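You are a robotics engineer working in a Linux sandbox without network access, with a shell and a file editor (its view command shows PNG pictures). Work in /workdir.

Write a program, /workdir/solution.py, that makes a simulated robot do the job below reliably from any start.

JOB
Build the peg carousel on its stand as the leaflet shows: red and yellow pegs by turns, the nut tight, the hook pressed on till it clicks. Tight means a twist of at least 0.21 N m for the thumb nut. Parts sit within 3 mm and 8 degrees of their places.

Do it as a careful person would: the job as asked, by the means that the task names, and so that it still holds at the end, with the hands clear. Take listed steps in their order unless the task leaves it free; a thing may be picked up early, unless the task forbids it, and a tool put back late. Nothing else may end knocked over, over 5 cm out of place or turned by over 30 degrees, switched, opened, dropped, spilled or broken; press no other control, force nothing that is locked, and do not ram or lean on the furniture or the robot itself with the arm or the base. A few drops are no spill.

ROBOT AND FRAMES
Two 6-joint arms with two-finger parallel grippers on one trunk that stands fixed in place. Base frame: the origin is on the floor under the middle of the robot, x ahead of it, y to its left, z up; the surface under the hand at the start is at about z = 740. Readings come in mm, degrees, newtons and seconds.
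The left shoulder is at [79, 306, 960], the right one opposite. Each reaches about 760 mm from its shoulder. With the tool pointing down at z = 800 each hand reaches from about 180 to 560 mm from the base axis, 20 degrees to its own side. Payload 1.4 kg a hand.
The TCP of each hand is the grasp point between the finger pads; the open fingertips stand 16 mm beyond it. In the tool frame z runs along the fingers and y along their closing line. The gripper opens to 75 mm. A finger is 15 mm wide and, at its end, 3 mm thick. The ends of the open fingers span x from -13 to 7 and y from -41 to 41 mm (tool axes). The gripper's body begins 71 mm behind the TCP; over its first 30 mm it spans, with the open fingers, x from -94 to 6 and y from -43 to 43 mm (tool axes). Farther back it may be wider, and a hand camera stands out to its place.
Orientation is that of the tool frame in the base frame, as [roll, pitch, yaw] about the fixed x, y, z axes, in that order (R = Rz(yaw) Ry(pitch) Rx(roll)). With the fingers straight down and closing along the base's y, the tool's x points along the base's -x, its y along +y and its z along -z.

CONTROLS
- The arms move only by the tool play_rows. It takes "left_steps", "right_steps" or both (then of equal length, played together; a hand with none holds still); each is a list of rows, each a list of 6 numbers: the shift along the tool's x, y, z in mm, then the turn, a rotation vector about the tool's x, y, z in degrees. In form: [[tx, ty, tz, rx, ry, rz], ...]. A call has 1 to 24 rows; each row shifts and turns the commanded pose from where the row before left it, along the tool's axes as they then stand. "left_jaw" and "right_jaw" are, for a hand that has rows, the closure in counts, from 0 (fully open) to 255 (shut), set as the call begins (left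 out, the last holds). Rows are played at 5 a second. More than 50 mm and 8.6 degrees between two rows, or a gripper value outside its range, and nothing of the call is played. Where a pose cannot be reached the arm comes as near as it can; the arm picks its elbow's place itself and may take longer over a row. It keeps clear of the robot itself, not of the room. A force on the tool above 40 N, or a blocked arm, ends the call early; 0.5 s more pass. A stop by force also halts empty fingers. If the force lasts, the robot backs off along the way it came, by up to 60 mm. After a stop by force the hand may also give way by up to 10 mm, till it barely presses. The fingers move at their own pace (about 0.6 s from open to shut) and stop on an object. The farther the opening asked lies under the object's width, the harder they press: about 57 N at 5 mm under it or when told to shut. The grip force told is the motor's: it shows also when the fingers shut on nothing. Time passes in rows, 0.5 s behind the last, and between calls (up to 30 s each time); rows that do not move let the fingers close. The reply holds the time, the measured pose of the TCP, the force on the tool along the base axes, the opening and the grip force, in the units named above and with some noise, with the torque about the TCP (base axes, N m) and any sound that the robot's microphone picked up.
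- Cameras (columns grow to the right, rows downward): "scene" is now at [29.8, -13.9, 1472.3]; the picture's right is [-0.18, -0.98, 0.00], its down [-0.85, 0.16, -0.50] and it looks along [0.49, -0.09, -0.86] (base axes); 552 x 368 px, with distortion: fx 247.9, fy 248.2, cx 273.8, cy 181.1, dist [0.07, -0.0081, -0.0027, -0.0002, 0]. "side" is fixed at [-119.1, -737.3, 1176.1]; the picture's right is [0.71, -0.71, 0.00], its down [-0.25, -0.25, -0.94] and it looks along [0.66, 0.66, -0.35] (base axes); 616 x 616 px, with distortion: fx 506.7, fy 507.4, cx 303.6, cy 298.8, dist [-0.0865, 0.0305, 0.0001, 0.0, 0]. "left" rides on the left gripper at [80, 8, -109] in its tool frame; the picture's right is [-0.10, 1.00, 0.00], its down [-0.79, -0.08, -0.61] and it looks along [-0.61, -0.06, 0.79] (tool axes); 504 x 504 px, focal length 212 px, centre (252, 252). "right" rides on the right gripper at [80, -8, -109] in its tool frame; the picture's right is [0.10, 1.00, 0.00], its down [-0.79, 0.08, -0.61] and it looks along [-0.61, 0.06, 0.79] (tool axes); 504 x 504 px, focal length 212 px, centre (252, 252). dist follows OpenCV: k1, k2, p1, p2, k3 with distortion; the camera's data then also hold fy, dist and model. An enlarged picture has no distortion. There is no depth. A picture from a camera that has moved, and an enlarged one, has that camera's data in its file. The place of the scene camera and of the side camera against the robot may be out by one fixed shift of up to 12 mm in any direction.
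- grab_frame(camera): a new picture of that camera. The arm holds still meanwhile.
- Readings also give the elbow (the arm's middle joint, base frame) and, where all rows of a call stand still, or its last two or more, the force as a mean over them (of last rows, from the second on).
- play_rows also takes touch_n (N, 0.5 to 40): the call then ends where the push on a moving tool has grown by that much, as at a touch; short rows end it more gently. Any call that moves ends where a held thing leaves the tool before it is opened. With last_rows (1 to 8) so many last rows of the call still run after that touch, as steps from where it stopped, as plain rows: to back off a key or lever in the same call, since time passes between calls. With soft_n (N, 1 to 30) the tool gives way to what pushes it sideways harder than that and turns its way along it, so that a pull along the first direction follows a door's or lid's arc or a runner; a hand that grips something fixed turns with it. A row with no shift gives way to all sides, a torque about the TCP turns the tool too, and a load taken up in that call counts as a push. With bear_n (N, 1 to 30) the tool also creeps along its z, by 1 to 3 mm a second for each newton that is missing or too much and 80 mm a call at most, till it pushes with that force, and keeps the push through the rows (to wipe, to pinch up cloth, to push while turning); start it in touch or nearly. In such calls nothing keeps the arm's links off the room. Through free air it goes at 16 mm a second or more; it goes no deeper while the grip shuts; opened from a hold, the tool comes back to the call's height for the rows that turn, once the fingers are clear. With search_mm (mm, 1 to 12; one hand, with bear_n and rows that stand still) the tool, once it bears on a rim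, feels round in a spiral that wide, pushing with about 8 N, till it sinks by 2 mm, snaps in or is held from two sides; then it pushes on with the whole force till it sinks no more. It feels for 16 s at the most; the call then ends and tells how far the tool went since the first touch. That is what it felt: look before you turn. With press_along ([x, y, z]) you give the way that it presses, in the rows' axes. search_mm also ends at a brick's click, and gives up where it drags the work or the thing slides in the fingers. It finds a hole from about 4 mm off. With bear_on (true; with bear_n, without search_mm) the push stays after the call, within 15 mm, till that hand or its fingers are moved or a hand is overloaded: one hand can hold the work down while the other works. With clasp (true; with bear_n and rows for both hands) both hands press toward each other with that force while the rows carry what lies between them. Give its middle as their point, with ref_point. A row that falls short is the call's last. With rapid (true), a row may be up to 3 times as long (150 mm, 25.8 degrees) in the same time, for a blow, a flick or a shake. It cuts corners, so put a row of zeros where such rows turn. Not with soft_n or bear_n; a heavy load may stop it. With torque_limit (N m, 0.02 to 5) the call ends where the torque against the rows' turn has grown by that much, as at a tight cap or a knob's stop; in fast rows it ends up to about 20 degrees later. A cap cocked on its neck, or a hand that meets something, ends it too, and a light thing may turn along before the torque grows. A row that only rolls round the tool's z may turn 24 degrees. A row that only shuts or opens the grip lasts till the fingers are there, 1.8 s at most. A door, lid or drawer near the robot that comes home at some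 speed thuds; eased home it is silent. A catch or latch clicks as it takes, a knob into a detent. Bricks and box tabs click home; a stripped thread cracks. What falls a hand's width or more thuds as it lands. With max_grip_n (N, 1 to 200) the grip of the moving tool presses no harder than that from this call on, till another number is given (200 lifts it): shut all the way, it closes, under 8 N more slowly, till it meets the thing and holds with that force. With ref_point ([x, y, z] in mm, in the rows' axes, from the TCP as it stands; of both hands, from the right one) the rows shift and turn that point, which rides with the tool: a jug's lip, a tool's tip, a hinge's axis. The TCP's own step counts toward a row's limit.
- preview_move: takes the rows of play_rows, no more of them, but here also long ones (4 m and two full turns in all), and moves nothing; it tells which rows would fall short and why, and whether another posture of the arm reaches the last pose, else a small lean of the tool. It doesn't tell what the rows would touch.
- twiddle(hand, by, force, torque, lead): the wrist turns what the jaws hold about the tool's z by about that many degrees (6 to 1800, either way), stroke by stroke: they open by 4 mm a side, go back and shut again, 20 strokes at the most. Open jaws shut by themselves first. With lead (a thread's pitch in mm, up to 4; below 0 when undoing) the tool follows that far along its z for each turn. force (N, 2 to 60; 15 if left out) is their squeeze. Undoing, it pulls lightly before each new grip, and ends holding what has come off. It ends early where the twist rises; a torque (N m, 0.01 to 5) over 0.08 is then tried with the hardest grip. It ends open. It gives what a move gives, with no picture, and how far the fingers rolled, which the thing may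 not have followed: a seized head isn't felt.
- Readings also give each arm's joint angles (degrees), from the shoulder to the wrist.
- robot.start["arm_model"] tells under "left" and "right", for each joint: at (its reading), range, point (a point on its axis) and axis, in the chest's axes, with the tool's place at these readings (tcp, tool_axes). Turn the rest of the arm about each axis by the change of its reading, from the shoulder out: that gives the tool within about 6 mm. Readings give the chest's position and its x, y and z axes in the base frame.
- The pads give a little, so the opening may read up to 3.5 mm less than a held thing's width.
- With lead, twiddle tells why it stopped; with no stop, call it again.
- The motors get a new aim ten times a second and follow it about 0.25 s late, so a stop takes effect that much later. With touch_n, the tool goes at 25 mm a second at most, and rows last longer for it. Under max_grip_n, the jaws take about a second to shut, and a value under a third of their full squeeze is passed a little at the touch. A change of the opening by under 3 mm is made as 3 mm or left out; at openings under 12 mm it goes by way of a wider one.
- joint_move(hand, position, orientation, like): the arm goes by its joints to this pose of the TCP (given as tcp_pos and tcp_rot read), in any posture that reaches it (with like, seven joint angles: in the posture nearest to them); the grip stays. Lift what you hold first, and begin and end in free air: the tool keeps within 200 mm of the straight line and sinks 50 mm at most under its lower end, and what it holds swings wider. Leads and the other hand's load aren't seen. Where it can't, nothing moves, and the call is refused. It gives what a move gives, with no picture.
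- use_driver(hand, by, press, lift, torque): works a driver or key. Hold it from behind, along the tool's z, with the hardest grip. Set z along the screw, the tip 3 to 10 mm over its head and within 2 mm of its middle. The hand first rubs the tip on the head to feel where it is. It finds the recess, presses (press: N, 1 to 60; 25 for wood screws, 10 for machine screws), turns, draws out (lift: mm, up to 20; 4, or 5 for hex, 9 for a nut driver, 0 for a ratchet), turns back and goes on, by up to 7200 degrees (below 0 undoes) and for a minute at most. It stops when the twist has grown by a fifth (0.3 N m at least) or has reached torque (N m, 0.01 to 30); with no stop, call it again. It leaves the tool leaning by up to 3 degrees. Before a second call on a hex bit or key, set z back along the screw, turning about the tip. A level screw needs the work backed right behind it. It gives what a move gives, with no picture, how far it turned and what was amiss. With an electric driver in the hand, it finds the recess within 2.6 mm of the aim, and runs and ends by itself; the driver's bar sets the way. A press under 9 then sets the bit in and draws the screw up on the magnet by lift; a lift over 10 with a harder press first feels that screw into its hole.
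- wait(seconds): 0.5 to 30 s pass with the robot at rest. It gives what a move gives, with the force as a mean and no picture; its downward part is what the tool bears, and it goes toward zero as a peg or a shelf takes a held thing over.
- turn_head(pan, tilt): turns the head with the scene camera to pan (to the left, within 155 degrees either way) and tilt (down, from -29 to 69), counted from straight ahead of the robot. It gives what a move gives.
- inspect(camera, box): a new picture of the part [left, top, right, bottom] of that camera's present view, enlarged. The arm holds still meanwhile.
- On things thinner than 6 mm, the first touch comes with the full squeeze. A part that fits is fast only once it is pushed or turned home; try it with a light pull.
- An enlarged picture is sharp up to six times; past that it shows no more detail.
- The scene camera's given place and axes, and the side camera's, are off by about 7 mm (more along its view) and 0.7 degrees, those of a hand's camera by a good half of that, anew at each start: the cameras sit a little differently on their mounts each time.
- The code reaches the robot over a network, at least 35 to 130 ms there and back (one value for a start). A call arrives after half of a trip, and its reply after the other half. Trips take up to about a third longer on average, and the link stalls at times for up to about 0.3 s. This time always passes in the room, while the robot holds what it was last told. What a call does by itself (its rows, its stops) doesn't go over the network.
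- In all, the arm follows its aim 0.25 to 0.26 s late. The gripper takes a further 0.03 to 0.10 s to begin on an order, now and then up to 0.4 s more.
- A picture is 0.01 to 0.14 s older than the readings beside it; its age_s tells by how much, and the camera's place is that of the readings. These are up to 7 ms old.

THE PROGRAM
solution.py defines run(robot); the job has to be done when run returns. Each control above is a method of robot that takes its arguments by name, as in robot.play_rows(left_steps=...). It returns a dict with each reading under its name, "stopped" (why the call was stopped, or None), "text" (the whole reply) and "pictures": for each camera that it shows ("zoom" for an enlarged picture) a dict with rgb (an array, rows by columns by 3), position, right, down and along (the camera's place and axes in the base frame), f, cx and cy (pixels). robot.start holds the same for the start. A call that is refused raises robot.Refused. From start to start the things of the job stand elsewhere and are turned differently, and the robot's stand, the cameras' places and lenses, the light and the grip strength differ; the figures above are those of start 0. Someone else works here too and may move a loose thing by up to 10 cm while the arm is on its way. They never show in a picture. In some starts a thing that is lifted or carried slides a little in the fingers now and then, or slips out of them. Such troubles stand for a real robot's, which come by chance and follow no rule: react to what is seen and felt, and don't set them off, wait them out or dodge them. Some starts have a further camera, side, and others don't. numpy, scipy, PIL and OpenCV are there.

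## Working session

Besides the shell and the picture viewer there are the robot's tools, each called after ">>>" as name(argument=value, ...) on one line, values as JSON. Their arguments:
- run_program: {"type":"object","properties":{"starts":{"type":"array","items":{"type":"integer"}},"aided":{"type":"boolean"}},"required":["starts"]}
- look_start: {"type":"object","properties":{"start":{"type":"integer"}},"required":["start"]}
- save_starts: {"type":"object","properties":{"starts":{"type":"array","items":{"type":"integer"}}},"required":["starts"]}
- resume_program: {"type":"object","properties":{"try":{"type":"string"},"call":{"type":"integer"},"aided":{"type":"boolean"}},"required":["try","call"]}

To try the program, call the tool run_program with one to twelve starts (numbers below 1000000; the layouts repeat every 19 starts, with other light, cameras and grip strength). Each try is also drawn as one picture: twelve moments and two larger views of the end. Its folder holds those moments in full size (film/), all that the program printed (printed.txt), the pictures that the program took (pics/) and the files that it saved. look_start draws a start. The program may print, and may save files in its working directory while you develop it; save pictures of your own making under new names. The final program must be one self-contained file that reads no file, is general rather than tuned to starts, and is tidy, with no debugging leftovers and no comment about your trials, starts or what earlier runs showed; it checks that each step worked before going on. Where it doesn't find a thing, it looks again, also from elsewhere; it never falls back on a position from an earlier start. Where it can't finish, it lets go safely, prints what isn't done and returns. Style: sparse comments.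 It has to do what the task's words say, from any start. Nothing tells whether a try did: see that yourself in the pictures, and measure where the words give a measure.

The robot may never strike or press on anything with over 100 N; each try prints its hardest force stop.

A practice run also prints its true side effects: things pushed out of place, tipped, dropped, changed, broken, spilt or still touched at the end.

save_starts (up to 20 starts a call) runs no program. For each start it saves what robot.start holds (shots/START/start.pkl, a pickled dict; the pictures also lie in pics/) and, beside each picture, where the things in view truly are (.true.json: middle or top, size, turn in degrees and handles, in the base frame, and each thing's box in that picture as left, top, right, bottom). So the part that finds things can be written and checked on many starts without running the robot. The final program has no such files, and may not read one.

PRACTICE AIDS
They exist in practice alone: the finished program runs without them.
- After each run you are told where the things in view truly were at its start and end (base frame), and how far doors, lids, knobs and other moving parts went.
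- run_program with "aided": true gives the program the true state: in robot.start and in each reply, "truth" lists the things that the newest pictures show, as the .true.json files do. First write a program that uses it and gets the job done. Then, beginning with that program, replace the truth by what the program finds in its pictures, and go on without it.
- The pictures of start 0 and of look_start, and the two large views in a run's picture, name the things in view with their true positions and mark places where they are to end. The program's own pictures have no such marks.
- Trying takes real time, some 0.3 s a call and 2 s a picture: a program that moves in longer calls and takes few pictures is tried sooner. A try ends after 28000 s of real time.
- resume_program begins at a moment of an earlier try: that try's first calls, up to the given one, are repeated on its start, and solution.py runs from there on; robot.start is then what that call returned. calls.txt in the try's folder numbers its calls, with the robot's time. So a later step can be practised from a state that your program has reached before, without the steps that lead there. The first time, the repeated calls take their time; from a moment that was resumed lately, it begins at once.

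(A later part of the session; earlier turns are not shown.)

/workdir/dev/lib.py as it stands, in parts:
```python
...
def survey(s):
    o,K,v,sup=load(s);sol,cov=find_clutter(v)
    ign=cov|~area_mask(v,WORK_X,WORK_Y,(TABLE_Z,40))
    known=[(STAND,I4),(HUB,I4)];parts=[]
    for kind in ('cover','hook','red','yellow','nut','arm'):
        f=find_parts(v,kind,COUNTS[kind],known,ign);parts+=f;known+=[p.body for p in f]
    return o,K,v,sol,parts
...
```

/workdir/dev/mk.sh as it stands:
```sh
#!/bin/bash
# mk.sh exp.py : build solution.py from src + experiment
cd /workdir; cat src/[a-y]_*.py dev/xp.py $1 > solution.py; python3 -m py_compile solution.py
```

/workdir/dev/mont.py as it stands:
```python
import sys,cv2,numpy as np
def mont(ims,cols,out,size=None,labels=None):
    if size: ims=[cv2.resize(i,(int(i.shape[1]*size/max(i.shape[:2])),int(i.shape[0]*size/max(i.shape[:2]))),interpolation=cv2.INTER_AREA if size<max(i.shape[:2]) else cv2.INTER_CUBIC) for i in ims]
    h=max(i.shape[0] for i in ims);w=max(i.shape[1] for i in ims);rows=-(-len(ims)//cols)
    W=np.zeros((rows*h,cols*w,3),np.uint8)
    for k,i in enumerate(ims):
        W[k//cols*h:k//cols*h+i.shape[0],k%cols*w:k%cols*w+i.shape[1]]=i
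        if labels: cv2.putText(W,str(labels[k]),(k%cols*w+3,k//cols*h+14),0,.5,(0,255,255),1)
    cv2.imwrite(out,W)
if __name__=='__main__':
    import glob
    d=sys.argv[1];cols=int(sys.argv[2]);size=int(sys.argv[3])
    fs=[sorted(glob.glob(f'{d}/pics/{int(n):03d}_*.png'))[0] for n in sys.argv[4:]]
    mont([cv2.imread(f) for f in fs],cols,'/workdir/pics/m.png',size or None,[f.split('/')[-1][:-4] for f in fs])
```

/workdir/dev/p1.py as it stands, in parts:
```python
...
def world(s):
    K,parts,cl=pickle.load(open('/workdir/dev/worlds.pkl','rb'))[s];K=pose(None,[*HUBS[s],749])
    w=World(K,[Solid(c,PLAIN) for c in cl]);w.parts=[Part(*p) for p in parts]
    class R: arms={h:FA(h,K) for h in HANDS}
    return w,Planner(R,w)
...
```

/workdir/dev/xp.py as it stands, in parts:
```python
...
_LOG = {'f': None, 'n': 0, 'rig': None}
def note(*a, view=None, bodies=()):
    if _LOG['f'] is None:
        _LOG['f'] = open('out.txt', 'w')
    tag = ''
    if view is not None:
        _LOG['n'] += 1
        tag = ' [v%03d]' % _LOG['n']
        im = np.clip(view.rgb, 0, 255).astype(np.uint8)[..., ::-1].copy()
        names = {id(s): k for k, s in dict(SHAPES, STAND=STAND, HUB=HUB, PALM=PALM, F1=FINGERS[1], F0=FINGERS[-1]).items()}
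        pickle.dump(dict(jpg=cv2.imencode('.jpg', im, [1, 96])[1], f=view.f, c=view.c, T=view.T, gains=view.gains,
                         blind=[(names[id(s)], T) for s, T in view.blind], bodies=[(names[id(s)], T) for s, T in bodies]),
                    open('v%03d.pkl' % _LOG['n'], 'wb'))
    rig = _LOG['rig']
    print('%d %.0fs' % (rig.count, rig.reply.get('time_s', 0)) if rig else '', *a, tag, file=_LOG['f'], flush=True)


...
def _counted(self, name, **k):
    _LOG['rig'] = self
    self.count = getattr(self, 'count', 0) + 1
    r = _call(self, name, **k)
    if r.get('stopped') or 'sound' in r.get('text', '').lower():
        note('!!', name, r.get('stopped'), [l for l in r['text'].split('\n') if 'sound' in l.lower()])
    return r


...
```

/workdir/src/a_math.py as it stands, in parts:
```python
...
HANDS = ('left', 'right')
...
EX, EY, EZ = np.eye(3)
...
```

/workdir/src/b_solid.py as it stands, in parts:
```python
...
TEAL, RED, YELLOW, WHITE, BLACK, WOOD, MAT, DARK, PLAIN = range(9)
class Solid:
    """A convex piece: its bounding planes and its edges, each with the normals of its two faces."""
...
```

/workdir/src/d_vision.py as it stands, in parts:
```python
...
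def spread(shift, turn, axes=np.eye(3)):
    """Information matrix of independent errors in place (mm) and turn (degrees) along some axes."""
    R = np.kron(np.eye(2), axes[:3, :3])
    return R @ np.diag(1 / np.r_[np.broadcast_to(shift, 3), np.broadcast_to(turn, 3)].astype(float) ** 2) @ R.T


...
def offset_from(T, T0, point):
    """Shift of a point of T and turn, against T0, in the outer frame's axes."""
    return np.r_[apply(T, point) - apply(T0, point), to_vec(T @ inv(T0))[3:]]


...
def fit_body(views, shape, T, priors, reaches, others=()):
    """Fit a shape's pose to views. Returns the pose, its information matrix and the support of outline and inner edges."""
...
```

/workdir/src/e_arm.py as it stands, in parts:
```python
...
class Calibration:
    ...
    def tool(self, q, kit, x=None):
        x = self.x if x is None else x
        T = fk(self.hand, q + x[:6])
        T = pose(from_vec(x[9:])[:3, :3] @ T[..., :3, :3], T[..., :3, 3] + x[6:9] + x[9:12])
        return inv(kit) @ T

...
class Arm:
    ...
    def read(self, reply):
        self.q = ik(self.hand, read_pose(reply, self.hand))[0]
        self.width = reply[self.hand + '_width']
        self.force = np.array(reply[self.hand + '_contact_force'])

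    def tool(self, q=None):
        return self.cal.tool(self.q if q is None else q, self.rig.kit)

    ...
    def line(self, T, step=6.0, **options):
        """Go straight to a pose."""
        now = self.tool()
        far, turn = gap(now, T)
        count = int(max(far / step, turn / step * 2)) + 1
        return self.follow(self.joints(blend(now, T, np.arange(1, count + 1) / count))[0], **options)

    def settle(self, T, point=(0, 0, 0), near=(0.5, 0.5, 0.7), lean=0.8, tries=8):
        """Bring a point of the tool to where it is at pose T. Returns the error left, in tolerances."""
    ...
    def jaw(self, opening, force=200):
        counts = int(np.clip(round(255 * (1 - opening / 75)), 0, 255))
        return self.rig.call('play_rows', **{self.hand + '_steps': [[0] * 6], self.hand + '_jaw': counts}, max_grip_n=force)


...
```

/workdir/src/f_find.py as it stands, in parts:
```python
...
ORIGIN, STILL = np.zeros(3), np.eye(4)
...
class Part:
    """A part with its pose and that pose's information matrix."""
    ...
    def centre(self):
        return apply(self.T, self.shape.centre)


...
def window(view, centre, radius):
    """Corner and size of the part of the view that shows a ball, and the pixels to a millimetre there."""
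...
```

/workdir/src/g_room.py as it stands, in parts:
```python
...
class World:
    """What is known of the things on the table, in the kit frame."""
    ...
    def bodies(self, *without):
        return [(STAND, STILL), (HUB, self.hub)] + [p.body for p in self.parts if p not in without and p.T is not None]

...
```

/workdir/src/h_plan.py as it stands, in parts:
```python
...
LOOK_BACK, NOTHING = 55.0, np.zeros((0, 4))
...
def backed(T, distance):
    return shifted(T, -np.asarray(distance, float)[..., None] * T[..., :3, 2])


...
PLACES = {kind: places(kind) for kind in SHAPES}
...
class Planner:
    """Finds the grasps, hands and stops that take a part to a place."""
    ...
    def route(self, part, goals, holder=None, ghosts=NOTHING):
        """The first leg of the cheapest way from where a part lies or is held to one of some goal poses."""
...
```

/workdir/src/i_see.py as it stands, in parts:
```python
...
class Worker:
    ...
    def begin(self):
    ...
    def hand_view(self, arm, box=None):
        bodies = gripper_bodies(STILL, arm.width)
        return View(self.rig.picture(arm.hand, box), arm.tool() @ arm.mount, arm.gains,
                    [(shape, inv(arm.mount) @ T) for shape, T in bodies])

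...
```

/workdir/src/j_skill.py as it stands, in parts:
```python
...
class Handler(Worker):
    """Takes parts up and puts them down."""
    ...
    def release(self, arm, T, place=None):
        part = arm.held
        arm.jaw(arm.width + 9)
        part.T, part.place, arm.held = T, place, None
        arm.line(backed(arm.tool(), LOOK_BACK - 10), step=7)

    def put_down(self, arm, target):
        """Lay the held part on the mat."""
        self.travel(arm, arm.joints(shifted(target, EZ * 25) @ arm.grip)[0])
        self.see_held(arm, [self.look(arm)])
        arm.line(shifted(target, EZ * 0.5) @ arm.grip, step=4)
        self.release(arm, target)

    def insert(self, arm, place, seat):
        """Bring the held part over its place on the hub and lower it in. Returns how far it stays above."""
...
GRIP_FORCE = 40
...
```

```bash
cd /workdir; cat src/i_see.py src/j_skill.py; cat dev/lib.py dev/v.py
```

```text
# ---------------------------------------------------------------- looking and moving

PARK = {hand: np.array([side * 95, -10, 105, 80, 0, 0.0]) for hand, side in zip(HANDS, (1, -1))}
LIFTS = [np.zeros(6)] + [a * np.array(v) for a in (5, 10, 16, 24, 34) for v in ((0, -1, 0, 0.6, 0, 0), (0, -1.9, 1.5, 0.4, 0, 0))]
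DOWN = np.diag([-1.0, 1, -1])


class Trouble(Exception):
    """A step didn't work out."""


def ease(s):
    s = np.clip(s, 0, 1)
    return s * s * (3 - 2 * s)


class Worker:
    """Surveys the table, looks with the hands and moves them about."""

    def __init__(self, robot):
        self.rig = Rig(robot)
        self.arms = self.rig.arms
        self.world = self.planner = self.scene = None
        self.rng = np.random.default_rng(1)

    def begin(self):
        for hand, arm in self.arms.items():
            arm.follow(np.linspace(arm.q, PARK[hand], 17)[1:])
        for pan, tilt in ((0, 57), (20, 52), (-20, 52), (0, 45), (0, 65)):
            self.rig.call('turn_head', pan=pan, tilt=tilt)
            height, width = self.rig.robot.start['pictures']['scene']['rgb'].shape[:2]
            self.frame = np.array([width, height])
            wide = self.rig.picture('scene', [0, 0, width, height])
            kit = find_kit(wide, 749.0)
            if kit is not None:
                break
        else:
            raise Trouble('the stand was not found')
        self.rig.kit = kit
        self.scene = View(wide, inv(kit) @ camera_pose(wide))
        white_balance(self.scene)
        self.survey()
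        for arm in self.arms.values():
            self.calibrate(arm)

    def scene_view(self):
        """An enlarged picture of the whole work area from the head."""
        wide = self.rig.picture('scene', [0, 0, *self.frame])
        uv = View(wide, self.scene.T).pixel(block(WORK_X, WORK_Y, (TABLE_Z, 80)))
        low, high, tile = np.maximum(uv.min(0), 0), np.minimum(uv.max(0), self.frame), np.array([120, 80])
        counts = np.ceil((high - low - tile) / (tile - 15)).astype(int) + 1
        corners = [np.linspace(a, b, n).astype(int) for a, b, n in zip(low, high - tile, counts)]
        tiles = [self.rig.picture('scene', [x, y, x + tile[0], y + tile[1]]) for x in corners[0] for y in corners[1]]
        view = View(mosaic(wide, tiles), self.scene.T, self.scene.gains)
        white_balance(view)
        others = self.world.bodies()[2:] if self.world else []
        fit_camera(view, [(STAND, STILL)], others, inv(view.T)[:3, 3], [(view.T, spread(8, 1))], [10, 6, 3, 2, 2])
        self.scene = view
        return view

    def survey(self):
        """Park the hands, check what is built and find all loose parts."""
        for arm in self.arms.values():
            self.park(arm)
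        view = self.scene_view()
        clutter, hidden = find_clutter(view)
        if self.world is None:
            self.world = World(self.rig.kit, clutter)
            self.planner = Planner(self.rig, self.world)
        world, before = self.world, self.world.parts
        world.parts = [p for p in before if p.place]
        self.fit_hub([view], [8, 4, 2])
        world.parts = [p for p in world.parts if self.sits([view], p)]
        hidden |= ~area_mask(view, WORK_X, WORK_Y, (TABLE_Z, 40))
        for kind, count in COUNTS.items():
            found = find_parts(view, kind, count - sum(p.kind == kind for p in world.parts), world.bodies(), hidden)
            for part in found:
                part.tries = max([p.tries for p in before if p.kind == kind and not p.place] + [0])
            world.parts += found
        note('survey', [(p.kind, p.centre.round().tolist()) for p in world.parts if not p.place], view=view, bodies=world.bodies())  #DBG

    def sits(self, views, part):
        """Whether a part that was put in its place is seen there."""
        px = window(views[0], part.centre, 1)[2]
        T, _, support = fit_body(views, part.shape, part.T, [(part.T, spread(1.5, 3))],
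                                 np.clip(np.array([4, 2]) * px, 2.5, 16), self.world.bodies(part))
        off = offset_from(T, part.T, part.shape.centre)
        note('sits', part.place, off, support)  #DBG
        return support[0] > 0.35 and np.linalg.norm(off[:3]) < 4.5

    def fit_hub(self, views, reaches):
        world = self.world
        others = [b for b in world.bodies() if b[0] is not HUB]
        T, _, support = fit_body(views, HUB, world.hub, [(STILL, spread([1.5, 1.5, 0.05], [0.05, 0.05, 4]))], reaches, others)
        if support[0] > 0.4:
            world.move_hub(T)
        note('hub', to_vec(T), support)  #DBG

    # ---- hand cameras

    def hand_view(self, arm, box=None):
        bodies = gripper_bodies(STILL, arm.width)
        return View(self.rig.picture(arm.hand, box), arm.tool() @ arm.mount, arm.gains,
                    [(shape, inv(arm.mount) @ T) for shape, T in bodies])

    def zoom(self, arm, wide, points, least=110):
        """An enlarged picture of some points that a wide one shows."""
        uv = np.clip(wide.pixel(points), 0, wide.w)
        size = int(np.clip(np.ptp(uv, axis=0).max() + 16, least, wide.w))
        corner = np.clip((uv.min(0) + uv.max(0) - size) / 2, 0, wide.w - size).astype(int)
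        return self.hand_view(arm, [*corner, *(corner + size)])

    def look(self, arm):
        """A wide picture from a hand. The stand in it tells where the hand truly is."""
        kit, world = self.rig.kit, self.world
        covariance = arm.cal.expect(arm.q, kit)
        view = self.hand_view(arm)
        arm.gains = white_balance(view)
        expected, sigma = view.T, np.sqrt(np.diag(covariance))
        doubt = view.f * (np.linalg.norm(sigma[:3]) / 200 + np.radians(np.linalg.norm(sigma[3:])))
        reaches = [r for r in (22, 14, 9) if r < 2 * doubt] + [6, 4, 2.5]
        blind = view.blind
        view.blind = blind + ([(arm.held.shape, inv(arm.grip @ arm.mount))] if arm.held else [])
        best = (0.0, None, None)
        for attempt in range(14 if doubt > 6 else 3):
            jolt = self.rng.multivariate_normal(np.zeros(6), covariance) * min(attempt, 1 + 0.05 * attempt)
            view.T = nudged(expected, jolt, arm.tool()[:3, 3])
            info, support, count = fit_camera(view, world.bodies()[:2], world.bodies()[2:], inv(arm.mount)[:3, 3],
                                              [(expected, np.linalg.inv(covariance))], reaches if attempt == 0 else [16, 10, 6, 4, 2.5])
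            if count > 40 and support > best[0]:
                best = (support, view.T, info)
            if best[0] > 0.68:
                break
        view.located = best[0] > 0.5
        if view.located:
            arm.cal.learn(arm.q, kit, best[1] @ inv(arm.mount), best[2])
        view.T, view.blind = arm.tool() @ arm.mount, blind
        note('look', arm.hand, 'sup %.2f n %d tries %d doubt %.0f' % (best[0], count, attempt, doubt), offset_from(view.T, expected, inv(arm.mount)[:3, 3]), view=view, bodies=world.bodies())  #DBG
        return view

    def fit_mount(self, arm):
        """Find the camera's place on the hand from the fingers in its picture."""
        view = self.hand_view(arm, [162, 162, 342, 342])
        view.T, view.blind = arm.mount, []
        view.maps[DARK] = ramp(view.image.mean(2), *(np.percentile(view.image.mean(2), [60, 8]) @ [[0.7, 0.3], [0.3, 0.7]])).astype(np.float32)
        fingers = gripper_bodies(STILL, arm.width)[1:]
        _, support, _ = fit_camera(view, fingers, [], ORIGIN, [(arm.mount, spread([2.5, 2.5, 5], 0.3, arm.mount))], [32, 24, 14, 8, 4, 3])
        note('mount', arm.hand, to_vec(inv(arm.mount) @ view.T), '%.2f' % support, view=view, bodies=fingers)  #DBG
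        if support > 0.7:
            arm.mount = view.T
        return support > 0.7

    def outlook(self, arm, spot, distance, tilt, roll=0.0):
        """The joints at which a hand's camera looks at a spot, or None."""
        way = spot - apply(inv(self.rig.kit), ARM_BASE[arm.hand])
        R = rot(EZ, np.degrees(np.arctan2(way[1], way[0]))) @ rot(EY, -tilt) @ DOWN @ rot(EZ, roll)
        q, margin = arm.joints(pose(R, spot - R @ arm.mount[:3, 2] * distance))
        return q if margin > 3 and self.room(arm, q[None])[0] > 14 else None

    def calibrate(self, arm):
        side = 1 if arm.hand == 'left' else -1
        if arm.width < 74:
            arm.jaw(75)
        for x, y, tilt in ((-70, 510, -5), (-120, 500, -15), (20, 520, 0), (-70, 560, 10), (190, 250, 5)):
            q = self.outlook(arm, np.array([x, side * y, TABLE_Z]), 190, tilt)
            if q is not None:
                self.travel(arm, q)
                if self.fit_mount(arm):
                    break
        located = 0
        for y, distance, tilt, roll in ((40, 230, 5, 0), (130, 190, 25, 60), (130, 190, 10, -60), (0, 170, 30, 0), (200, 200, 0, 0), (0, 260, 15, 0)):
            q = self.outlook(arm, np.array([-30, side * y, 40]), distance, tilt, roll)
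            if q is not None and located < 3:
                self.travel(arm, q)
                located += self.look(arm).located
        if not located:
            raise Trouble(f'the {arm.hand} camera does not find the stand')
        self.park(arm)

    # ---- free motion

    def room(self, arm, path):
        """The room that a hand and its load have at joint positions."""
        T, cloud, other = arm.tool(path), self.world.cloud(), self.arms[OTHER[arm.hand]]
        cloud = np.r_[cloud, gripper_cloud(other.tool(), other.width)]
        room = [gripper_room(T, arm.width, cloud), floor_room(T, arm.width), self.world.wrist_room(arm.hand, path)]
        if arm.held:
            X = T @ inv(arm.grip)
            P = apply(X, arm.held.shape.corners)
            room += [part_room(arm.held.kind, X, cloud), (P[..., 2] - floor_height(P)).min(1)]
        return np.min(room, 0)

    def way(self, arm, start, goal):
        """The joint path with the least lift that has room, and by how much it falls short of that."""
        s = np.linspace(0, 1, 160)[:, None]
        best = (NEVER, None)
        for lift in LIFTS:
            along = ease((s - 0.12) / 0.76) if lift.any() else s
            path = start + (goal - start) * along + lift * ease(np.minimum(s, 1 - s) / 0.3)
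            path = np.clip(path, np.minimum(LOW, np.minimum(start, goal)), np.maximum(HIGH, np.maximum(start, goal)))
            T = fk(arm.hand, path)
            step = to_vec(inv(T[:-1]) @ T[1:])
            length = np.r_[0, np.cumsum(np.maximum(np.linalg.norm(step[:, :3], axis=1), 5.5 * np.linalg.norm(step[:, 3:], axis=1)))]

            def at(distances):
                return np.array([np.interp(distances, length, joint) for joint in path.T]).T

            d = np.linspace(0, length[-1], int(length[-1] / 12) + 2)
            room = self.room(arm, at(d))
            short = (np.minimum(14, np.minimum(room[0] + 0.2 * d, room[-1] + 0.2 * d[::-1]) - 1.5) - room).max()
            if short < best[0]:
                count = int(length[-1] / 30) + 3
                u = np.arange(1, count + 1) / count
                best = (short, at(length[-1] * (0.45 * u + 0.55 * ease(u))))
            if short <= 0:
                break
        return best

    def travel(self, arm, goal):
        if np.abs(goal - arm.q).max() < 0.3:
            return
        short, path = self.way(arm, arm.q, goal)
        for middle in ((0.0, 95.0, 60.0), (-20.0, 110.0, 60.0), (10.0, 60.0, 70.0)) if short > 0 else ():
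            via = np.r_[(arm.q[0] + goal[0]) / 2, middle, 0, (arm.q[5] + goal[5]) / 2]
            first, second = self.way(arm, arm.q, via), self.way(arm, via, goal)
            if short > 0 and max(first[0], second[0]) < short and self.room(arm, via[None])[0] > 14:
                short, path = max(first[0], second[0]), np.r_[first[1], second[1]]
        note('travel', arm.hand, len(path), '%.1f' % short, goal.round())  #DBG
        if short > 9:
            raise Trouble('no free way')
        stopped = arm.follow(np.r_[path, path[-1:]])
        if stopped:
            raise Trouble(stopped)

    def park(self, arm):
        if np.abs(arm.q - PARK[arm.hand]).max() > 4:
            self.travel(arm, PARK[arm.hand])


# ---------------------------------------------------------------- picking and placing

MATE = {'arm': (0, 0, -10.4), 'red': (0, 0, -50), 'yellow': (0, 0, -50), 'cover': (0, 0, 0), 'nut': (0, 0, 0), 'hook': (0, 0, 0)}
ENTRY = {'arm': 10.4, 'red': 50.2, 'yellow': 50.2, 'cover': STUD_TOP - STACK['cover'], 'nut': STUD_TOP - STACK['nut'],
         'hook': STUD_TOP - STACK['hook']}


class Handler(Worker):
    """Takes parts up and puts them down."""

    def examine(self, arm, part):
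        """Look closely at a loose part. Returns whether it was found."""
        wide = self.look(arm)
        box = part.centre + block(*[(-0.7, 0.7)] * 3) * (part.shape.radius * 0.8 + 18)
        view = self.zoom(arm, wide, np.r_[box, apply(part.T, part.shape.corners)])
        others = self.world.bodies(part)
        ignored = sum(silhouette(view, shape, M @ N) for shape, M, N in
                      [(shape, view.T, N) for shape, N in view.blind]
                      + [(shape, T, STILL) for shape, T in others if shape is not STAND and (shape.colour == COLOURS[part.kind]).any()]) > 0
        weight = evidence(view, COLOURS[part.kind], ignored)
        starts = [part.T] + guesses(view, part.kind, weight, part.centre)[:5]
        _, mean, support, found = best_pose(view, part.kind, weight, starts, others)
        note('examine', part.kind, 'mean %.2f sup %.2f' % (mean, support), offset_from(found.T, part.T, part.shape.centre), view=view, bodies=[found.body])  #DBG
        if mean < 0.2 or support < 0.5:
            return False
        part.T = nearest_twin(part.kind, found.T, part.T)
        return True

    def pick(self, part, leg):
        """Take a part up. Returns False if it lies otherwise than the plan had it."""
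        arm, grasps = self.arms[leg.hand], GRASPS[part.kind]
        grasp, width = grasps.T[leg.g], grasps.width[leg.g]
        self.park(self.arms[OTHER[leg.hand]])
        if abs(arm.width - leg.opening - 14) > 3 and arm.width < 74:
            arm.jaw(leg.opening + 14)
        self.travel(arm, arm.joints(backed(part.T @ grasp, LOOK_BACK))[0])
        planned = part.T
        if not self.examine(arm, part):
            raise Trouble(f'a {part.kind} is not where it was')
        T = part.T @ grasp
        T = shifted(T, EZ * np.clip(0.8 - floor_room(T[None], leg.opening)[0], 0, 2.5))
        far, turn = gap(planned @ grasp, T)
        cost, opening = self.planner.access(T[None], np.array([width]), self.world.cloud(part))
        if far > 8 or turn > 12 or not np.isfinite(cost[0]) or arm.joints(T)[1] < 0:
            note('replan', far, turn, cost)  #DBG
            return False
        arm.jaw(opening[0])
        arm.line(backed(T, 30), step=8)
        arm.line(T, step=5)
        left = arm.settle(T, near=(0.8, 0.8, 0.8), lean=1.2, tries=3)
        arm.jaw(0, GRIP_FORCE)
        note('grip', part.kind, 'width %.1f of %.1f' % (arm.width, width), 'left %.1f' % left, offset_from(arm.tool(), T, ORIGIN))  #DBG
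        if not width - 6 < arm.width < width + 6:
            arm.jaw(opening[0])
            arm.line(backed(arm.tool(), LOOK_BACK))
            raise Trouble(f'the fingers missed a {part.kind}')
        arm.grip = centred(inv(part.T) @ arm.tool(), grasp)
        arm.held, part.T = part, None
        arm.line(shifted(arm.tool(), EZ * 30), step=5)
        return True

    def see_held(self, arm, views):
        """Find how the part sits in the fingers."""
        part, tool = arm.held, arm.tool()
        if arm.width < 4:
            raise Trouble(f'a {part.kind} slipped out')
        T = tool @ inv(arm.grip)
        px = window(views[-1], tool[:3, 3], 1)[2]
        prior = [(T, spread([2.5, 1.0, 2.5], [1.5, 6, 1.5], tool))]
        found, _, support = fit_body(views, part.shape, T, prior, np.clip(np.array([6, 3, 1.5, 1]) * px, 2.5, 24))
        note('held', part.kind, support, to_vec(inv(tool) @ found @ arm.grip), view=views[-1], bodies=[(part.shape, found)])  #DBG
        arm.grip = inv(found) @ tool
        return support[0]

    def release(self, arm, T, place=None):
        part = arm.held
        arm.jaw(arm.width + 9)
        part.T, part.place, arm.held = T, place, None
        arm.line(backed(arm.tool(), LOOK_BACK - 10), step=7)

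    def put_down(self, arm, target):
        """Lay the held part on the mat."""
        self.travel(arm, arm.joints(shifted(target, EZ * 25) @ arm.grip)[0])
        self.see_held(arm, [self.look(arm)])
        arm.line(shifted(target, EZ * 0.5) @ arm.grip, step=4)
        self.release(arm, target)

    def insert(self, arm, place, seat):
        """Bring the held part over its place on the hub and lower it in. Returns how far it stays above."""
        part, world = arm.held, self.world
        kind = part.kind
        self.travel(arm, arm.joints(shifted(world.hub @ seat, EZ * HOVER[kind]) @ arm.grip)[0])
        for attempt in range(4):
            wide = self.look(arm)
            T = arm.tool() @ inv(arm.grip)
            near = self.zoom(arm, wide, np.r_[apply(T, MATE[kind]) + block(*[(-22, 22)] * 3), apply(world.hub, HUB.corners)])
            self.see_held(arm, [wide, near])
            for view in (wide, near):
                view.blind = view.blind + [(part.shape, inv(arm.grip @ arm.mount))]
            self.fit_hub([wide, near], [6, 4, 2.5])
            target = world.hub @ seat @ arm.grip
            point = apply(inv(arm.grip), MATE[kind])
            above = shifted(target, EZ * (ENTRY[kind] + 2.5))
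            arm.line(above, step=4)
            left = arm.settle(above, point, near=(0.3, 0.3, 0.8), lean=0.7)
            e0 = offset_from(arm.tool(), above, point)  #DBG
            arm.line(shifted(target, EZ * (ENTRY[kind] - 5)), step=1.5)
            e1 = offset_from(arm.tool(), target, point)
            note('enter', place, 'left %.1f' % left, e0, e1, arm.force)  #DBG
            if e1[2] < ENTRY[kind] - 2.5:
                arm.line(shifted(target, -EZ * 1.5), step=3)
                e2 = offset_from(arm.tool(), target, point)
                note('down', e2, arm.force)  #DBG
                return e2[2]
            arm.line(shifted(arm.tool(), EZ * 5), step=2)
        raise Trouble(f'a {kind} does not go in')


GRIP_FORCE = 40


def centred(grip, planned):
    """A grip as the closing fingers leave it: square to them and in their middle."""
    R = swing(grip[:3, 1], planned[:3, 1]) @ grip[:3, :3]
    return pose(R, grip[:3, 3] + planned[:3, 1] * (planned[:3, 1] @ (planned[:3, 3] - grip[:3, 3])))


def nearest_twin(kind, T, like):
    """Of the poses that look the same as T, the one nearest to another."""
    twins = {'arm': [0], 'hook': [0], 'red': [0, 180], 'yellow': [0, 180]}.get(kind, np.arange(360))
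    twins = T @ pose(rot(EZ, np.array(twins, float)))
    return twins[np.einsum('nij,ij->n', twins[:, :3, :3], like[:3, :3]).argmax()]
import glob,pickle,sys,json,os
for _f in sorted(glob.glob('/workdir/src/[a-y]_*.py')): exec(compile(open(_f).read(),_f,'exec'))
sys.path.insert(0,'/workdir/dev')
from mont import mont
np.set_printoptions(precision=2,suppress=True,linewidth=170)
I4=np.eye(4)
def draw(v,items,up=1,col=(255,0,255),others=()):
    im=cv2.resize(v.rgb[...,::-1].copy(),None,fx=up,fy=up,interpolation=cv2.INTER_CUBIC)
    for sh,T in items:
        k,_=visible_edges(v,sh,T,others,900)
        for p in v.pixel(apply(T,sh.P[k])): cv2.circle(im,tuple(np.int32(np.round(((p+.5)*up-.5)*16))),10,col,-1,cv2.LINE_AA,4)
    return im
def pics(run):
    L=pickle.load(open(f'/workdir/runs/{run}/log.pkl','rb'));out=[];last=L[0][2]
    for n,(name,k,r) in enumerate(L):
        if 'left_tcp_pos' in r: last=r
        if name in('inspect','grab_frame'): out.append((n,name,k['camera'],list(r['pictures'].values())[0],last))
    return out,L[0][2]
def load(s):
    o=pickle.load(open(sorted(glob.glob(f'/workdir/runs/01[12]_start{s}/out.pkl'))[-1],'rb'));K=find_kit(o['all'],749)
    m=mosaic(o['all'],[t for b,t in o['tiles']]);v=View(m,inv(K)@camera_pose(m));g=white_balance(v)
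    H,sup,c=fit_camera(v,[(STAND,I4),(HUB,I4)],[],inv(v.T)[:3,3],[(v.T,spread(8,1))],[10,6,3,2,2])
    return o,K,v,sup
HUBS={0:(560,-100),1:(510,-100),8:(510,-100),2:(560,0),9:(560,0),12:(560,0),16:(560,0),3:(510,0),4:(510,50),6:(510,50),7:(510,50),11:(510,50),5:(460,200),10:(510,-50),18:(510,-50),13:(510,100),14:(560,-50),15:(510,150),17:(410,250)}
NAMES={'carousel arm':'arm','hub cover':'cover','red hanging peg':'red','yellow hanging peg':'yellow','thumb nut':'nut','swivel hook':'hook'}
def survey(s):
    o,K,v,sup=load(s);sol,cov=find_clutter(v)
    ign=cov|~area_mask(v,WORK_X,WORK_Y,(TABLE_Z,40))
    known=[(STAND,I4),(HUB,I4)];parts=[]
    for kind in ('cover','hook','red','yellow','nut','arm'):
        f=find_parts(v,kind,COUNTS[kind],known,ign);parts+=f;known+=[p.body for p in f]
    return o,K,v,sol,parts
def nominal_mount(hand):
    s = 1 if hand == 'left' else -1
    along = unit([-80, -8 * s, 103.6]);right = unit(np.cross(EZ, along)) * -1
    return pose(np.c_[right, np.cross(along, right), along], [80, 8 * s, -109])
def note(*a,**k): pass
SH=dict(SHAPES,STAND=STAND,HUB=HUB,PALM=PALM,F1=FINGERS[1],F0=FINGERS[-1])
def rundir(s,n=None): return sorted(glob.glob(f'/workdir/runs/{"%03d"%n if n else "*"}_start{s}'))[-1]
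def getview(d,n):
    o=pickle.load(open(f'{d}/v{n:03d}.pkl','rb'));rgb=cv2.imdecode(o['jpg'],1)[...,::-1].copy()
    v=View(dict(rgb=rgb,f=o['f'],cx=o['c'][0]+.5,cy=o['c'][1]+.5),o['T'],o['gains'],[(SH[k],T) for k,T in o['blind']])
    return v,[(SH[k],T) for k,T in o['bodies']]
# v.py START[:RUN] cols size n n n ... (negative n: no overlay)
exec(open('/workdir/dev/lib.py').read().replace("'/workdir/src/[a-y]_*.py'","'/workdir/src/[a-f]_*.py'"))
a=sys.argv[1].split(':');d=rundir(a[0],int(a[1]) if len(a)>1 else None);ims=[]
for n in map(int,sys.argv[4:]):
    v,b=getview(d,abs(n));ims.append(draw(v,b if n>0 else [],2 if v.w<600 and int(sys.argv[3])>600 else 1))
mont(ims,int(sys.argv[2]),'/workdir/pics/m.png',int(sys.argv[3]),sys.argv[4:])
```

```bash
cd /workdir; ls runs | tail -5; cat runs/013_start5/out.txt | cut -c1-260; tail -25 runs/013_start5/calls.txt | cut -c1-220; cat runs/013_start5/printed.txt | head; ls runs/013_start5
```

```text
012_start18
012_start3
012_start6
012_start9
013_start5
13 0s hub [ 0.1   0.02  0.    0.   -0.    0.05] [0.95 1.23] 
13 0s survey [('hook', [39.0, -123.0, 7.0]), ('red', [-81.0, -338.0, 32.0]), ('red', [-64.0, -150.0, 32.0]), ('red', [-16.0, -256.0, 32.0]), ('yellow', [-104.0, -146.0, 32.0]), ('yellow', [-172.0, -334.0, 32.0]), ('yellow', [-180.0, -263.0, 32.0]), ('nut', [53
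13 0s travel left 15 -3.0 [56. 42. 74. 54.  0.  1.] 
15 0s mount left [ 2.86 -2.07 11.21  0.05  0.08 -0.27] 0.88  [v002]
15 0s travel left 17 -3.0 [ -4.  -4. 114.  64.   0.   3.] 
17 0s look left sup 0.88 n 626 tries 0 doubt 36 [10.67 11.59 -7.36 -0.75 -0.43  1.4 ]  [v003]
17 0s travel left 12 -80.0 [ 21. -14. 137.  33.   5.  74.] 
19 0s look left sup 0.80 n 475 tries 0 doubt 7 [ 0.29 -2.52 -1.1  -0.28  0.27 -0.46]  [v004]
19 0s travel left 25 -8.0 [ -8.   1. 116.  53.  -3. -73.] 
22 0s look left sup 0.88 n 649 tries 0 doubt 5 [ 0.69  2.78 -0.68  0.38  0.22  0.03]  [v005]
22 0s travel left 19 0.0 [ 95. -10. 105.  80.   0.   0.] 
23 45s travel right 20 0.0 [ -1.  12. 113.  60.   0.  -2.] 
25 0s mount right [-1.79  0.3   4.49  0.   -0.04  0.17] 0.93  [v006]
25 0s travel right 15 -80.0 [ 54.  19. 106.  30.   4.  68.] 
27 0s look right sup 0.81 n 522 tries 0 doubt 41 [11.62  7.07 -6.64 -0.47  0.67 -0.11]  [v007]
27 0s travel right 25 -3.0 [ 37.  39.  64.  66.  -1. -68.] 
30 0s look right sup 0.71 n 538 tries 0 doubt 8 [ 3.22  2.99 -1.14  0.65 -0.21  0.2 ]  [v008]
30 0s travel right 13 -6.5 [53. 31. 97. 22.  0. -0.] 
32 0s look right sup 0.71 n 549 tries 0 doubt 6 [-0.01 -0.96 -2.2  -0.05  0.33 -0.03]  [v009]
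32 0s travel right 35 0.0 [-95. -10. 105.  80.   0.   0.] 
34 73s PLAN [-136.  266.   15.] left 0.2 ('arm', 150) cpu 2.0 
34 73s travel left 14 -3.0 [ 40.  23. 113.  44.  -1. -50.] 
36 0s look left sup 0.82 n 222 tries 0 doubt 6 [-0.85  0.61 -1.51 -0.12  0.04  0.07]  [v010]
37 0s examine arm mean 0.91 sup 0.92 [ 1.41  0.21 -1.47  0.29  2.54 -0.12]  [v011]
41 86s grip arm width 0.0 of 12.0 left 0.9 [-1.54  0.59 -1.18 -0.11  0.26  0.31] 
43 90s Traceback (most recent call last):
  File "solution.py", line 1806, in run
    if not w.pick(part, leg): continue
           ~~~~~~^^^^^^^^^^^
  File "solution.py", line 1676, in pick
    raise Trouble(f'the fingers missed a {part.kind}')
<run_path>.Trouble: the fingers missed a arm
 
19 34.0 s grab_frame
20 39.5 s play_rows
21 40.5 s play_rows
22 40.6 s grab_frame
23 45.3 s play_rows
24 50.1 s play_rows
25 50.1 s inspect
26 54.0 s play_rows
27 54.1 s grab_frame
28 59.9 s play_rows
29 60.9 s play_rows
30 61.0 s grab_frame
31 64.6 s play_rows
32 64.7 s grab_frame
33 70.3 s play_rows
34 73.2 s play_rows
35 78.8 s play_rows
36 78.9 s grab_frame
37 79.0 s inspect
38 81.2 s play_rows
39 82.7 s play_rows
40 84.5 s play_rows
41 86.2 s play_rows
42 87.4 s play_rows
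43 90.0 s play_rows
calls.txt
film
film.png
out.txt
pics
printed.txt
solution.py
v001.pkl
v002.pkl
v003.pkl
v004.pkl
v005.pkl
v006.pkl
v007.pkl
v008.pkl
v009.pkl
v010.pkl
v011.pkl
```

View /workdir/start0/pics/000_side.png

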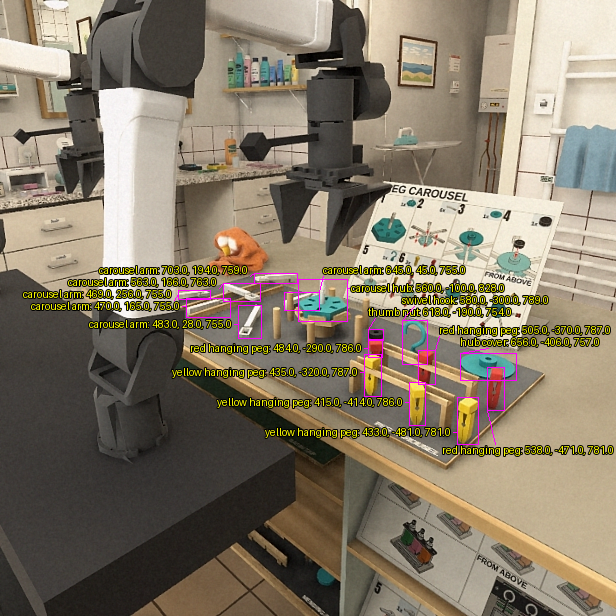

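```bash
cd /workdir; cat >> dev/xp.py <<'EOF'


def save_state(w):
    st = dict(kit=w.rig.kit, frame=w.frame, scene=(w.scene.T, w.scene.gains), hub=w.world.hub, clutter=[s.points for s in w.world.clutter[:-1]],
              parts=[dict((k, v) for k, v in p.__dict__.items() if k != 'shape') for p in w.world.parts], count=w.rig.count,
              reply={k: v for k, v in w.rig.last.items() if k != 'pictures'},
              extra={k: v for k, v in w.__dict__.items() if isinstance(v, (int, float, bool, str, set))},
              arms={h: dict(cal=a.cal.__dict__, held=w.world.parts.index(a.held) if a.held else None,
                            rest={k: v for k, v in a.__dict__.items() if k not in ('cal', 'held', 'rig')}) for h, a in w.arms.items()})
    pickle.dump(st, open('state%04d.pkl' % w.rig.count, 'wb'))
    note('STATE', w.rig.count)


def load_state(cls, robot, st):
    class Fake:
        start = dict(st['reply'], pictures={h: dict(right=EX, down=EY, along=EZ, position=ORIGIN) for h in HANDS})
    w = cls(Fake)
    w.rig.robot, w.rig.kit, w.frame, w.rig.count, w.rig.last = robot, st['kit'], st['frame'], st['count'], st['reply']
    w.__dict__.update(st['extra'])
    w.scene = type('S', (), dict(T=st['scene'][0], gains=st['scene'][1]))
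    w.world = World(st['kit'], [Solid(p, PLAIN) for p in st['clutter']])
    w.world.hub = st['hub']
    w.planner = Planner(w.rig, w.world)
    for d in st['parts']:
        p = Part(d['kind'], d['T'], d.get('info'))
        p.__dict__.update(d)
        w.world.parts.append(p)
    for h, d in st['arms'].items():
        a = w.arms[h]
        a.__dict__.update(d['rest'])
        a.cal.__dict__.update(d['cal'])
        a.held = None if d['held'] is None else w.world.parts[d['held']]
    _LOG['rig'] = w.rig
    return w
EOF
python3 - <<'EOF'
import re
p='/workdir/dev/xp.py';s=open(p).read()
s=s.replace("""    if r.get('stopped') or""","""    if 'left_tcp_pos' in r:
        self.last = r
    if r.get('stopped') or""")
s=s.replace("rig.reply.get('time_s', 0)","getattr(rig, 'last', {}).get('time_s', 0)")
open(p,'w').write(s)
p='/workdir/src/j_skill.py';s=open(p).read()
s=s.replace("""        left = arm.settle(T, near=(0.8, 0.8, 0.8), lean=1.2, tries=3)
        arm.jaw(0, GRIP_FORCE)
""","""        left = arm.settle(T, near=(0.8, 0.8, 0.8), lean=1.2, tries=3)
        if not self.between_fingers(arm, part):
            arm.line(backed(arm.tool(), LOOK_BACK), step=8)
            return False
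        arm.jaw(0, GRIP_FORCE)
""")
s=s.replace("""    def pick(self, part, leg):""","""    def between_fingers(self, arm, part):
        \"\"\"Whether a part still lies as it did, now that the open fingers stand round it.\"\"\"
        view = self.hand_view(arm, [132, 132, 372, 372])
        px = window(view, part.centre, 1)[2]
        T, _, support = fit_body([view], part.shape, part.T, [(part.T, spread(1.5, 2))],
                                 np.clip(np.array([3, 1.5, 1]) * px, 2.5, 24), self.world.bodies(part))
        note('last', support, offset_from(T, part.T, part.shape.centre), view=view, bodies=[(part.shape, T)])  #DBG
        if support[0] > 0.4:
            part.T = T
        return support[0] > 0.4

    def pick(self, part, leg):""")
open(p,'w').write(s)
EOF
cat > dev/exp7.py <<'EOF'


def run(robot):
    try:
        w = Handler(robot)
        w.begin()
        for step in range(12):
            save_state(w)
            arms = [p for p in w.world.parts if p.kind == 'arm' and not p.place]
            taken = [p.place for p in w.world.parts]
            names = [n for n in PLACES['arm'] if n not in taken]
            if not arms: break
            goals = np.array([w.world.hub @ PLACES['arm'][n][0] for n in names])
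            t = time.process_time()
            legs = [(w.planner.route(p, goals), p) for p in arms[:3]]
            leg, part = min(legs, key=lambda l: l[0].cost)
            note('PLAN', part.centre.round(), leg.hand, '%.1f' % leg.cost, None if leg.goal is None else names[leg.goal], 'cpu %.1f' % (time.process_time() - t))
            if not np.isfinite(leg.cost): break
            arm = w.arms[leg.hand]
            try:
                if not w.pick(part, leg): continue
                if leg.goal is None:
                    w.put_down(arm, leg.target)
                else:
                    seat = PLACES['arm'][names[leg.goal]][0]
                    w.insert(arm, names[leg.goal], seat)
                    w.release(arm, w.world.hub @ seat, names[leg.goal])
            except Trouble as e:
                note('TROUBLE', e)
                if arm.held and arm.width > 4: break
                arm.held = None
                w.survey()
        w.survey()
        save_state(w)
    except Exception:
        note(traceback.format_exc())
EOF
dev/mk.sh dev/exp7.py
```

```text
(no output)
```

>>> run_program(starts=[5,0])

```text
start 5: the program ran to its end; ended at 339 s after 254 calls; force stops 0; side effects: none; picture: runs/014_start5/film.png
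truly, at the start (base frame, mm): carousel arm middle [325.0, 466.0, 763.0], turned -90.0 degrees; carousel arm middle [371.0, 466.0, 763.0], turned -90.0 degrees; carousel arm middle [512.0, 512.0, 762.0], turned -87.0 degrees; carousel arm middle [525.0, 357.0, 755.0], turned 1.0 degrees; carousel arm middle [356.0, 358.0, 755.0], turned 23.0 degrees; carousel arm middle [609.0, 548.0, 750.0], turned -100.0 degrees; hub cover middle [621.0, -96.0, 755.0], turned 118.0 degrees; red hanging peg middle [397.0, 50.0, 781.0], turned -35.0 degrees; red hanging peg middle [444.0, -56.0, 781.0], turned -56.0 degrees; red hanging peg middle [379.0, -138.0, 781.0], turned 116.0 degrees; yellow hanging peg middle [356.0, 54.0, 781.0], turned 149.0 degrees; yellow hanging peg middle [280.0, -63.0, 781.0], turned 1.0 degrees; yellow hanging peg middle [288.0, -134.0, 781.0], turned 13.0 degrees; thumb nut middle [513.0, 28.0, 754.0], turned 73.0 degrees; swivel hook middle [499.0, 76.0, 756.0], turned -20.0 degrees; carousel hub middle [460.0, 200.0, 828.0], turned -90.0 degrees
truly, at the end (base frame, mm): carousel arm middle [392.0, 160.0, 811.0], turned -150.0 degrees; carousel arm middle [392.0, 239.0, 811.0], turned 150.0 degrees; carousel arm middle [459.0, 278.0, 811.0], turned 90.0 degrees; carousel arm middle [528.0, 238.0, 811.0], turned 30.0 degrees; carousel arm middle [528.0, 160.0, 811.0], turned -30.0 degrees; carousel arm middle [460.0, 121.0, 811.0], turned -90.0 degrees; hub cover middle [622.0, -96.0, 755.0], turned 118.0 degrees; red hanging peg middle [397.0, 50.0, 781.0], turned -35.0 degrees; red hanging peg middle [444.0, -56.0, 781.0], turned -56.0 degrees; red hanging peg middle [379.0, -138.0, 781.0], turned 116.0 degrees; yellow hanging peg middle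 [356.0, 54.0, 781.0], turned 149.0 degrees; yellow hanging peg middle [280.0, -63.0, 781.0], turned 1.0 degrees; yellow hanging peg middle [288.0, -134.0, 781.0], turned 13.0 degrees; thumb nut middle [513.0, 28.0, 754.0], turned 73.0 degrees; swivel hook middle [499.0, 76.0, 757.0], turned -20.0 degrees

start 0: the program ran to its end; ended at 514 s after 289 calls; force stops 0; side effects: none; picture: runs/014_start0/film.png
truly, at the start (base frame, mm): carousel arm middle [470.0, 165.0, 755.0], turned 10.0 degrees; carousel arm middle [483.0, 28.0, 755.0], turned -145.0 degrees; carousel arm middle [469.0, 256.0, 755.0], turned -5.0 degrees; carousel arm middle [563.0, 166.0, 763.0], turned -90.0 degrees; carousel arm middle [645.0, 45.0, 755.0], turned 10.0 degrees; carousel arm middle [703.0, 194.0, 759.0], turned 171.0 degrees; hub cover middle [656.0, -406.0, 757.0], turned 117.0 degrees; red hanging peg middle [484.0, -290.0, 786.0], turned 47.0 degrees; red hanging peg middle [505.0, -370.0, 787.0], turned -90.0 degrees; red hanging peg middle [538.0, -471.0, 781.0], turned 113.0 degrees; yellow hanging peg middle [435.0, -320.0, 787.0], turned -90.0 degrees; yellow hanging peg middle [415.0, -414.0, 786.0], turned -43.0 degrees; yellow hanging peg middle [433.0, -481.0, 781.0], turned -95.0 degrees; thumb nut middle [618.0, -190.0, 754.0], turned 139.0 degrees; swivel hook middle [580.0, -300.0, 789.0], turned -90.0 degrees; carousel hub middle [560.0, -100.0, 828.0], turned -90.0 degrees
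truly, at the end (base frame, mm): carousel arm middle [492.0, -61.0, 811.0], turned 149.0 degrees; carousel arm middle [492.0, -140.0, 811.0], turned -150.0 degrees; carousel arm middle [628.0, -61.0, 811.0], turned 30.0 degrees; carousel arm middle [563.0, 166.0, 763.0], turned -90.0 degrees; carousel arm middle [628.0, -140.0, 811.0], turned -30.0 degrees; carousel arm middle [700.0, 194.0, 759.0], turned 171.0 degrees; hub cover middle [656.0, -406.0, 757.0], turned 117.0 degrees; red hanging peg middle [455.0, -271.0, 757.0], turned 60.0 degrees; red hanging peg middle [505.0, -370.0, 787.0], turned -90.0 degrees; red hanging peg middle [538.0, -471.0, 781.0], turned 113.0 degrees; yellow hanging peg middle [435.0, -320.0, 787.0], turned -90.0 degrees; yellow hanging peg middle [412.0, -419.0, 757.0], turned -87.0 degrees; yellow hanging peg middle [433.0, -481.0, 781.0], turned -95.0 degrees; thumb nut middle [618.0, -190.0, 754.0], turned 139.0 degrees; swivel hook middle [580.0, -300.0, 789.0], turned -90.0 degrees
```

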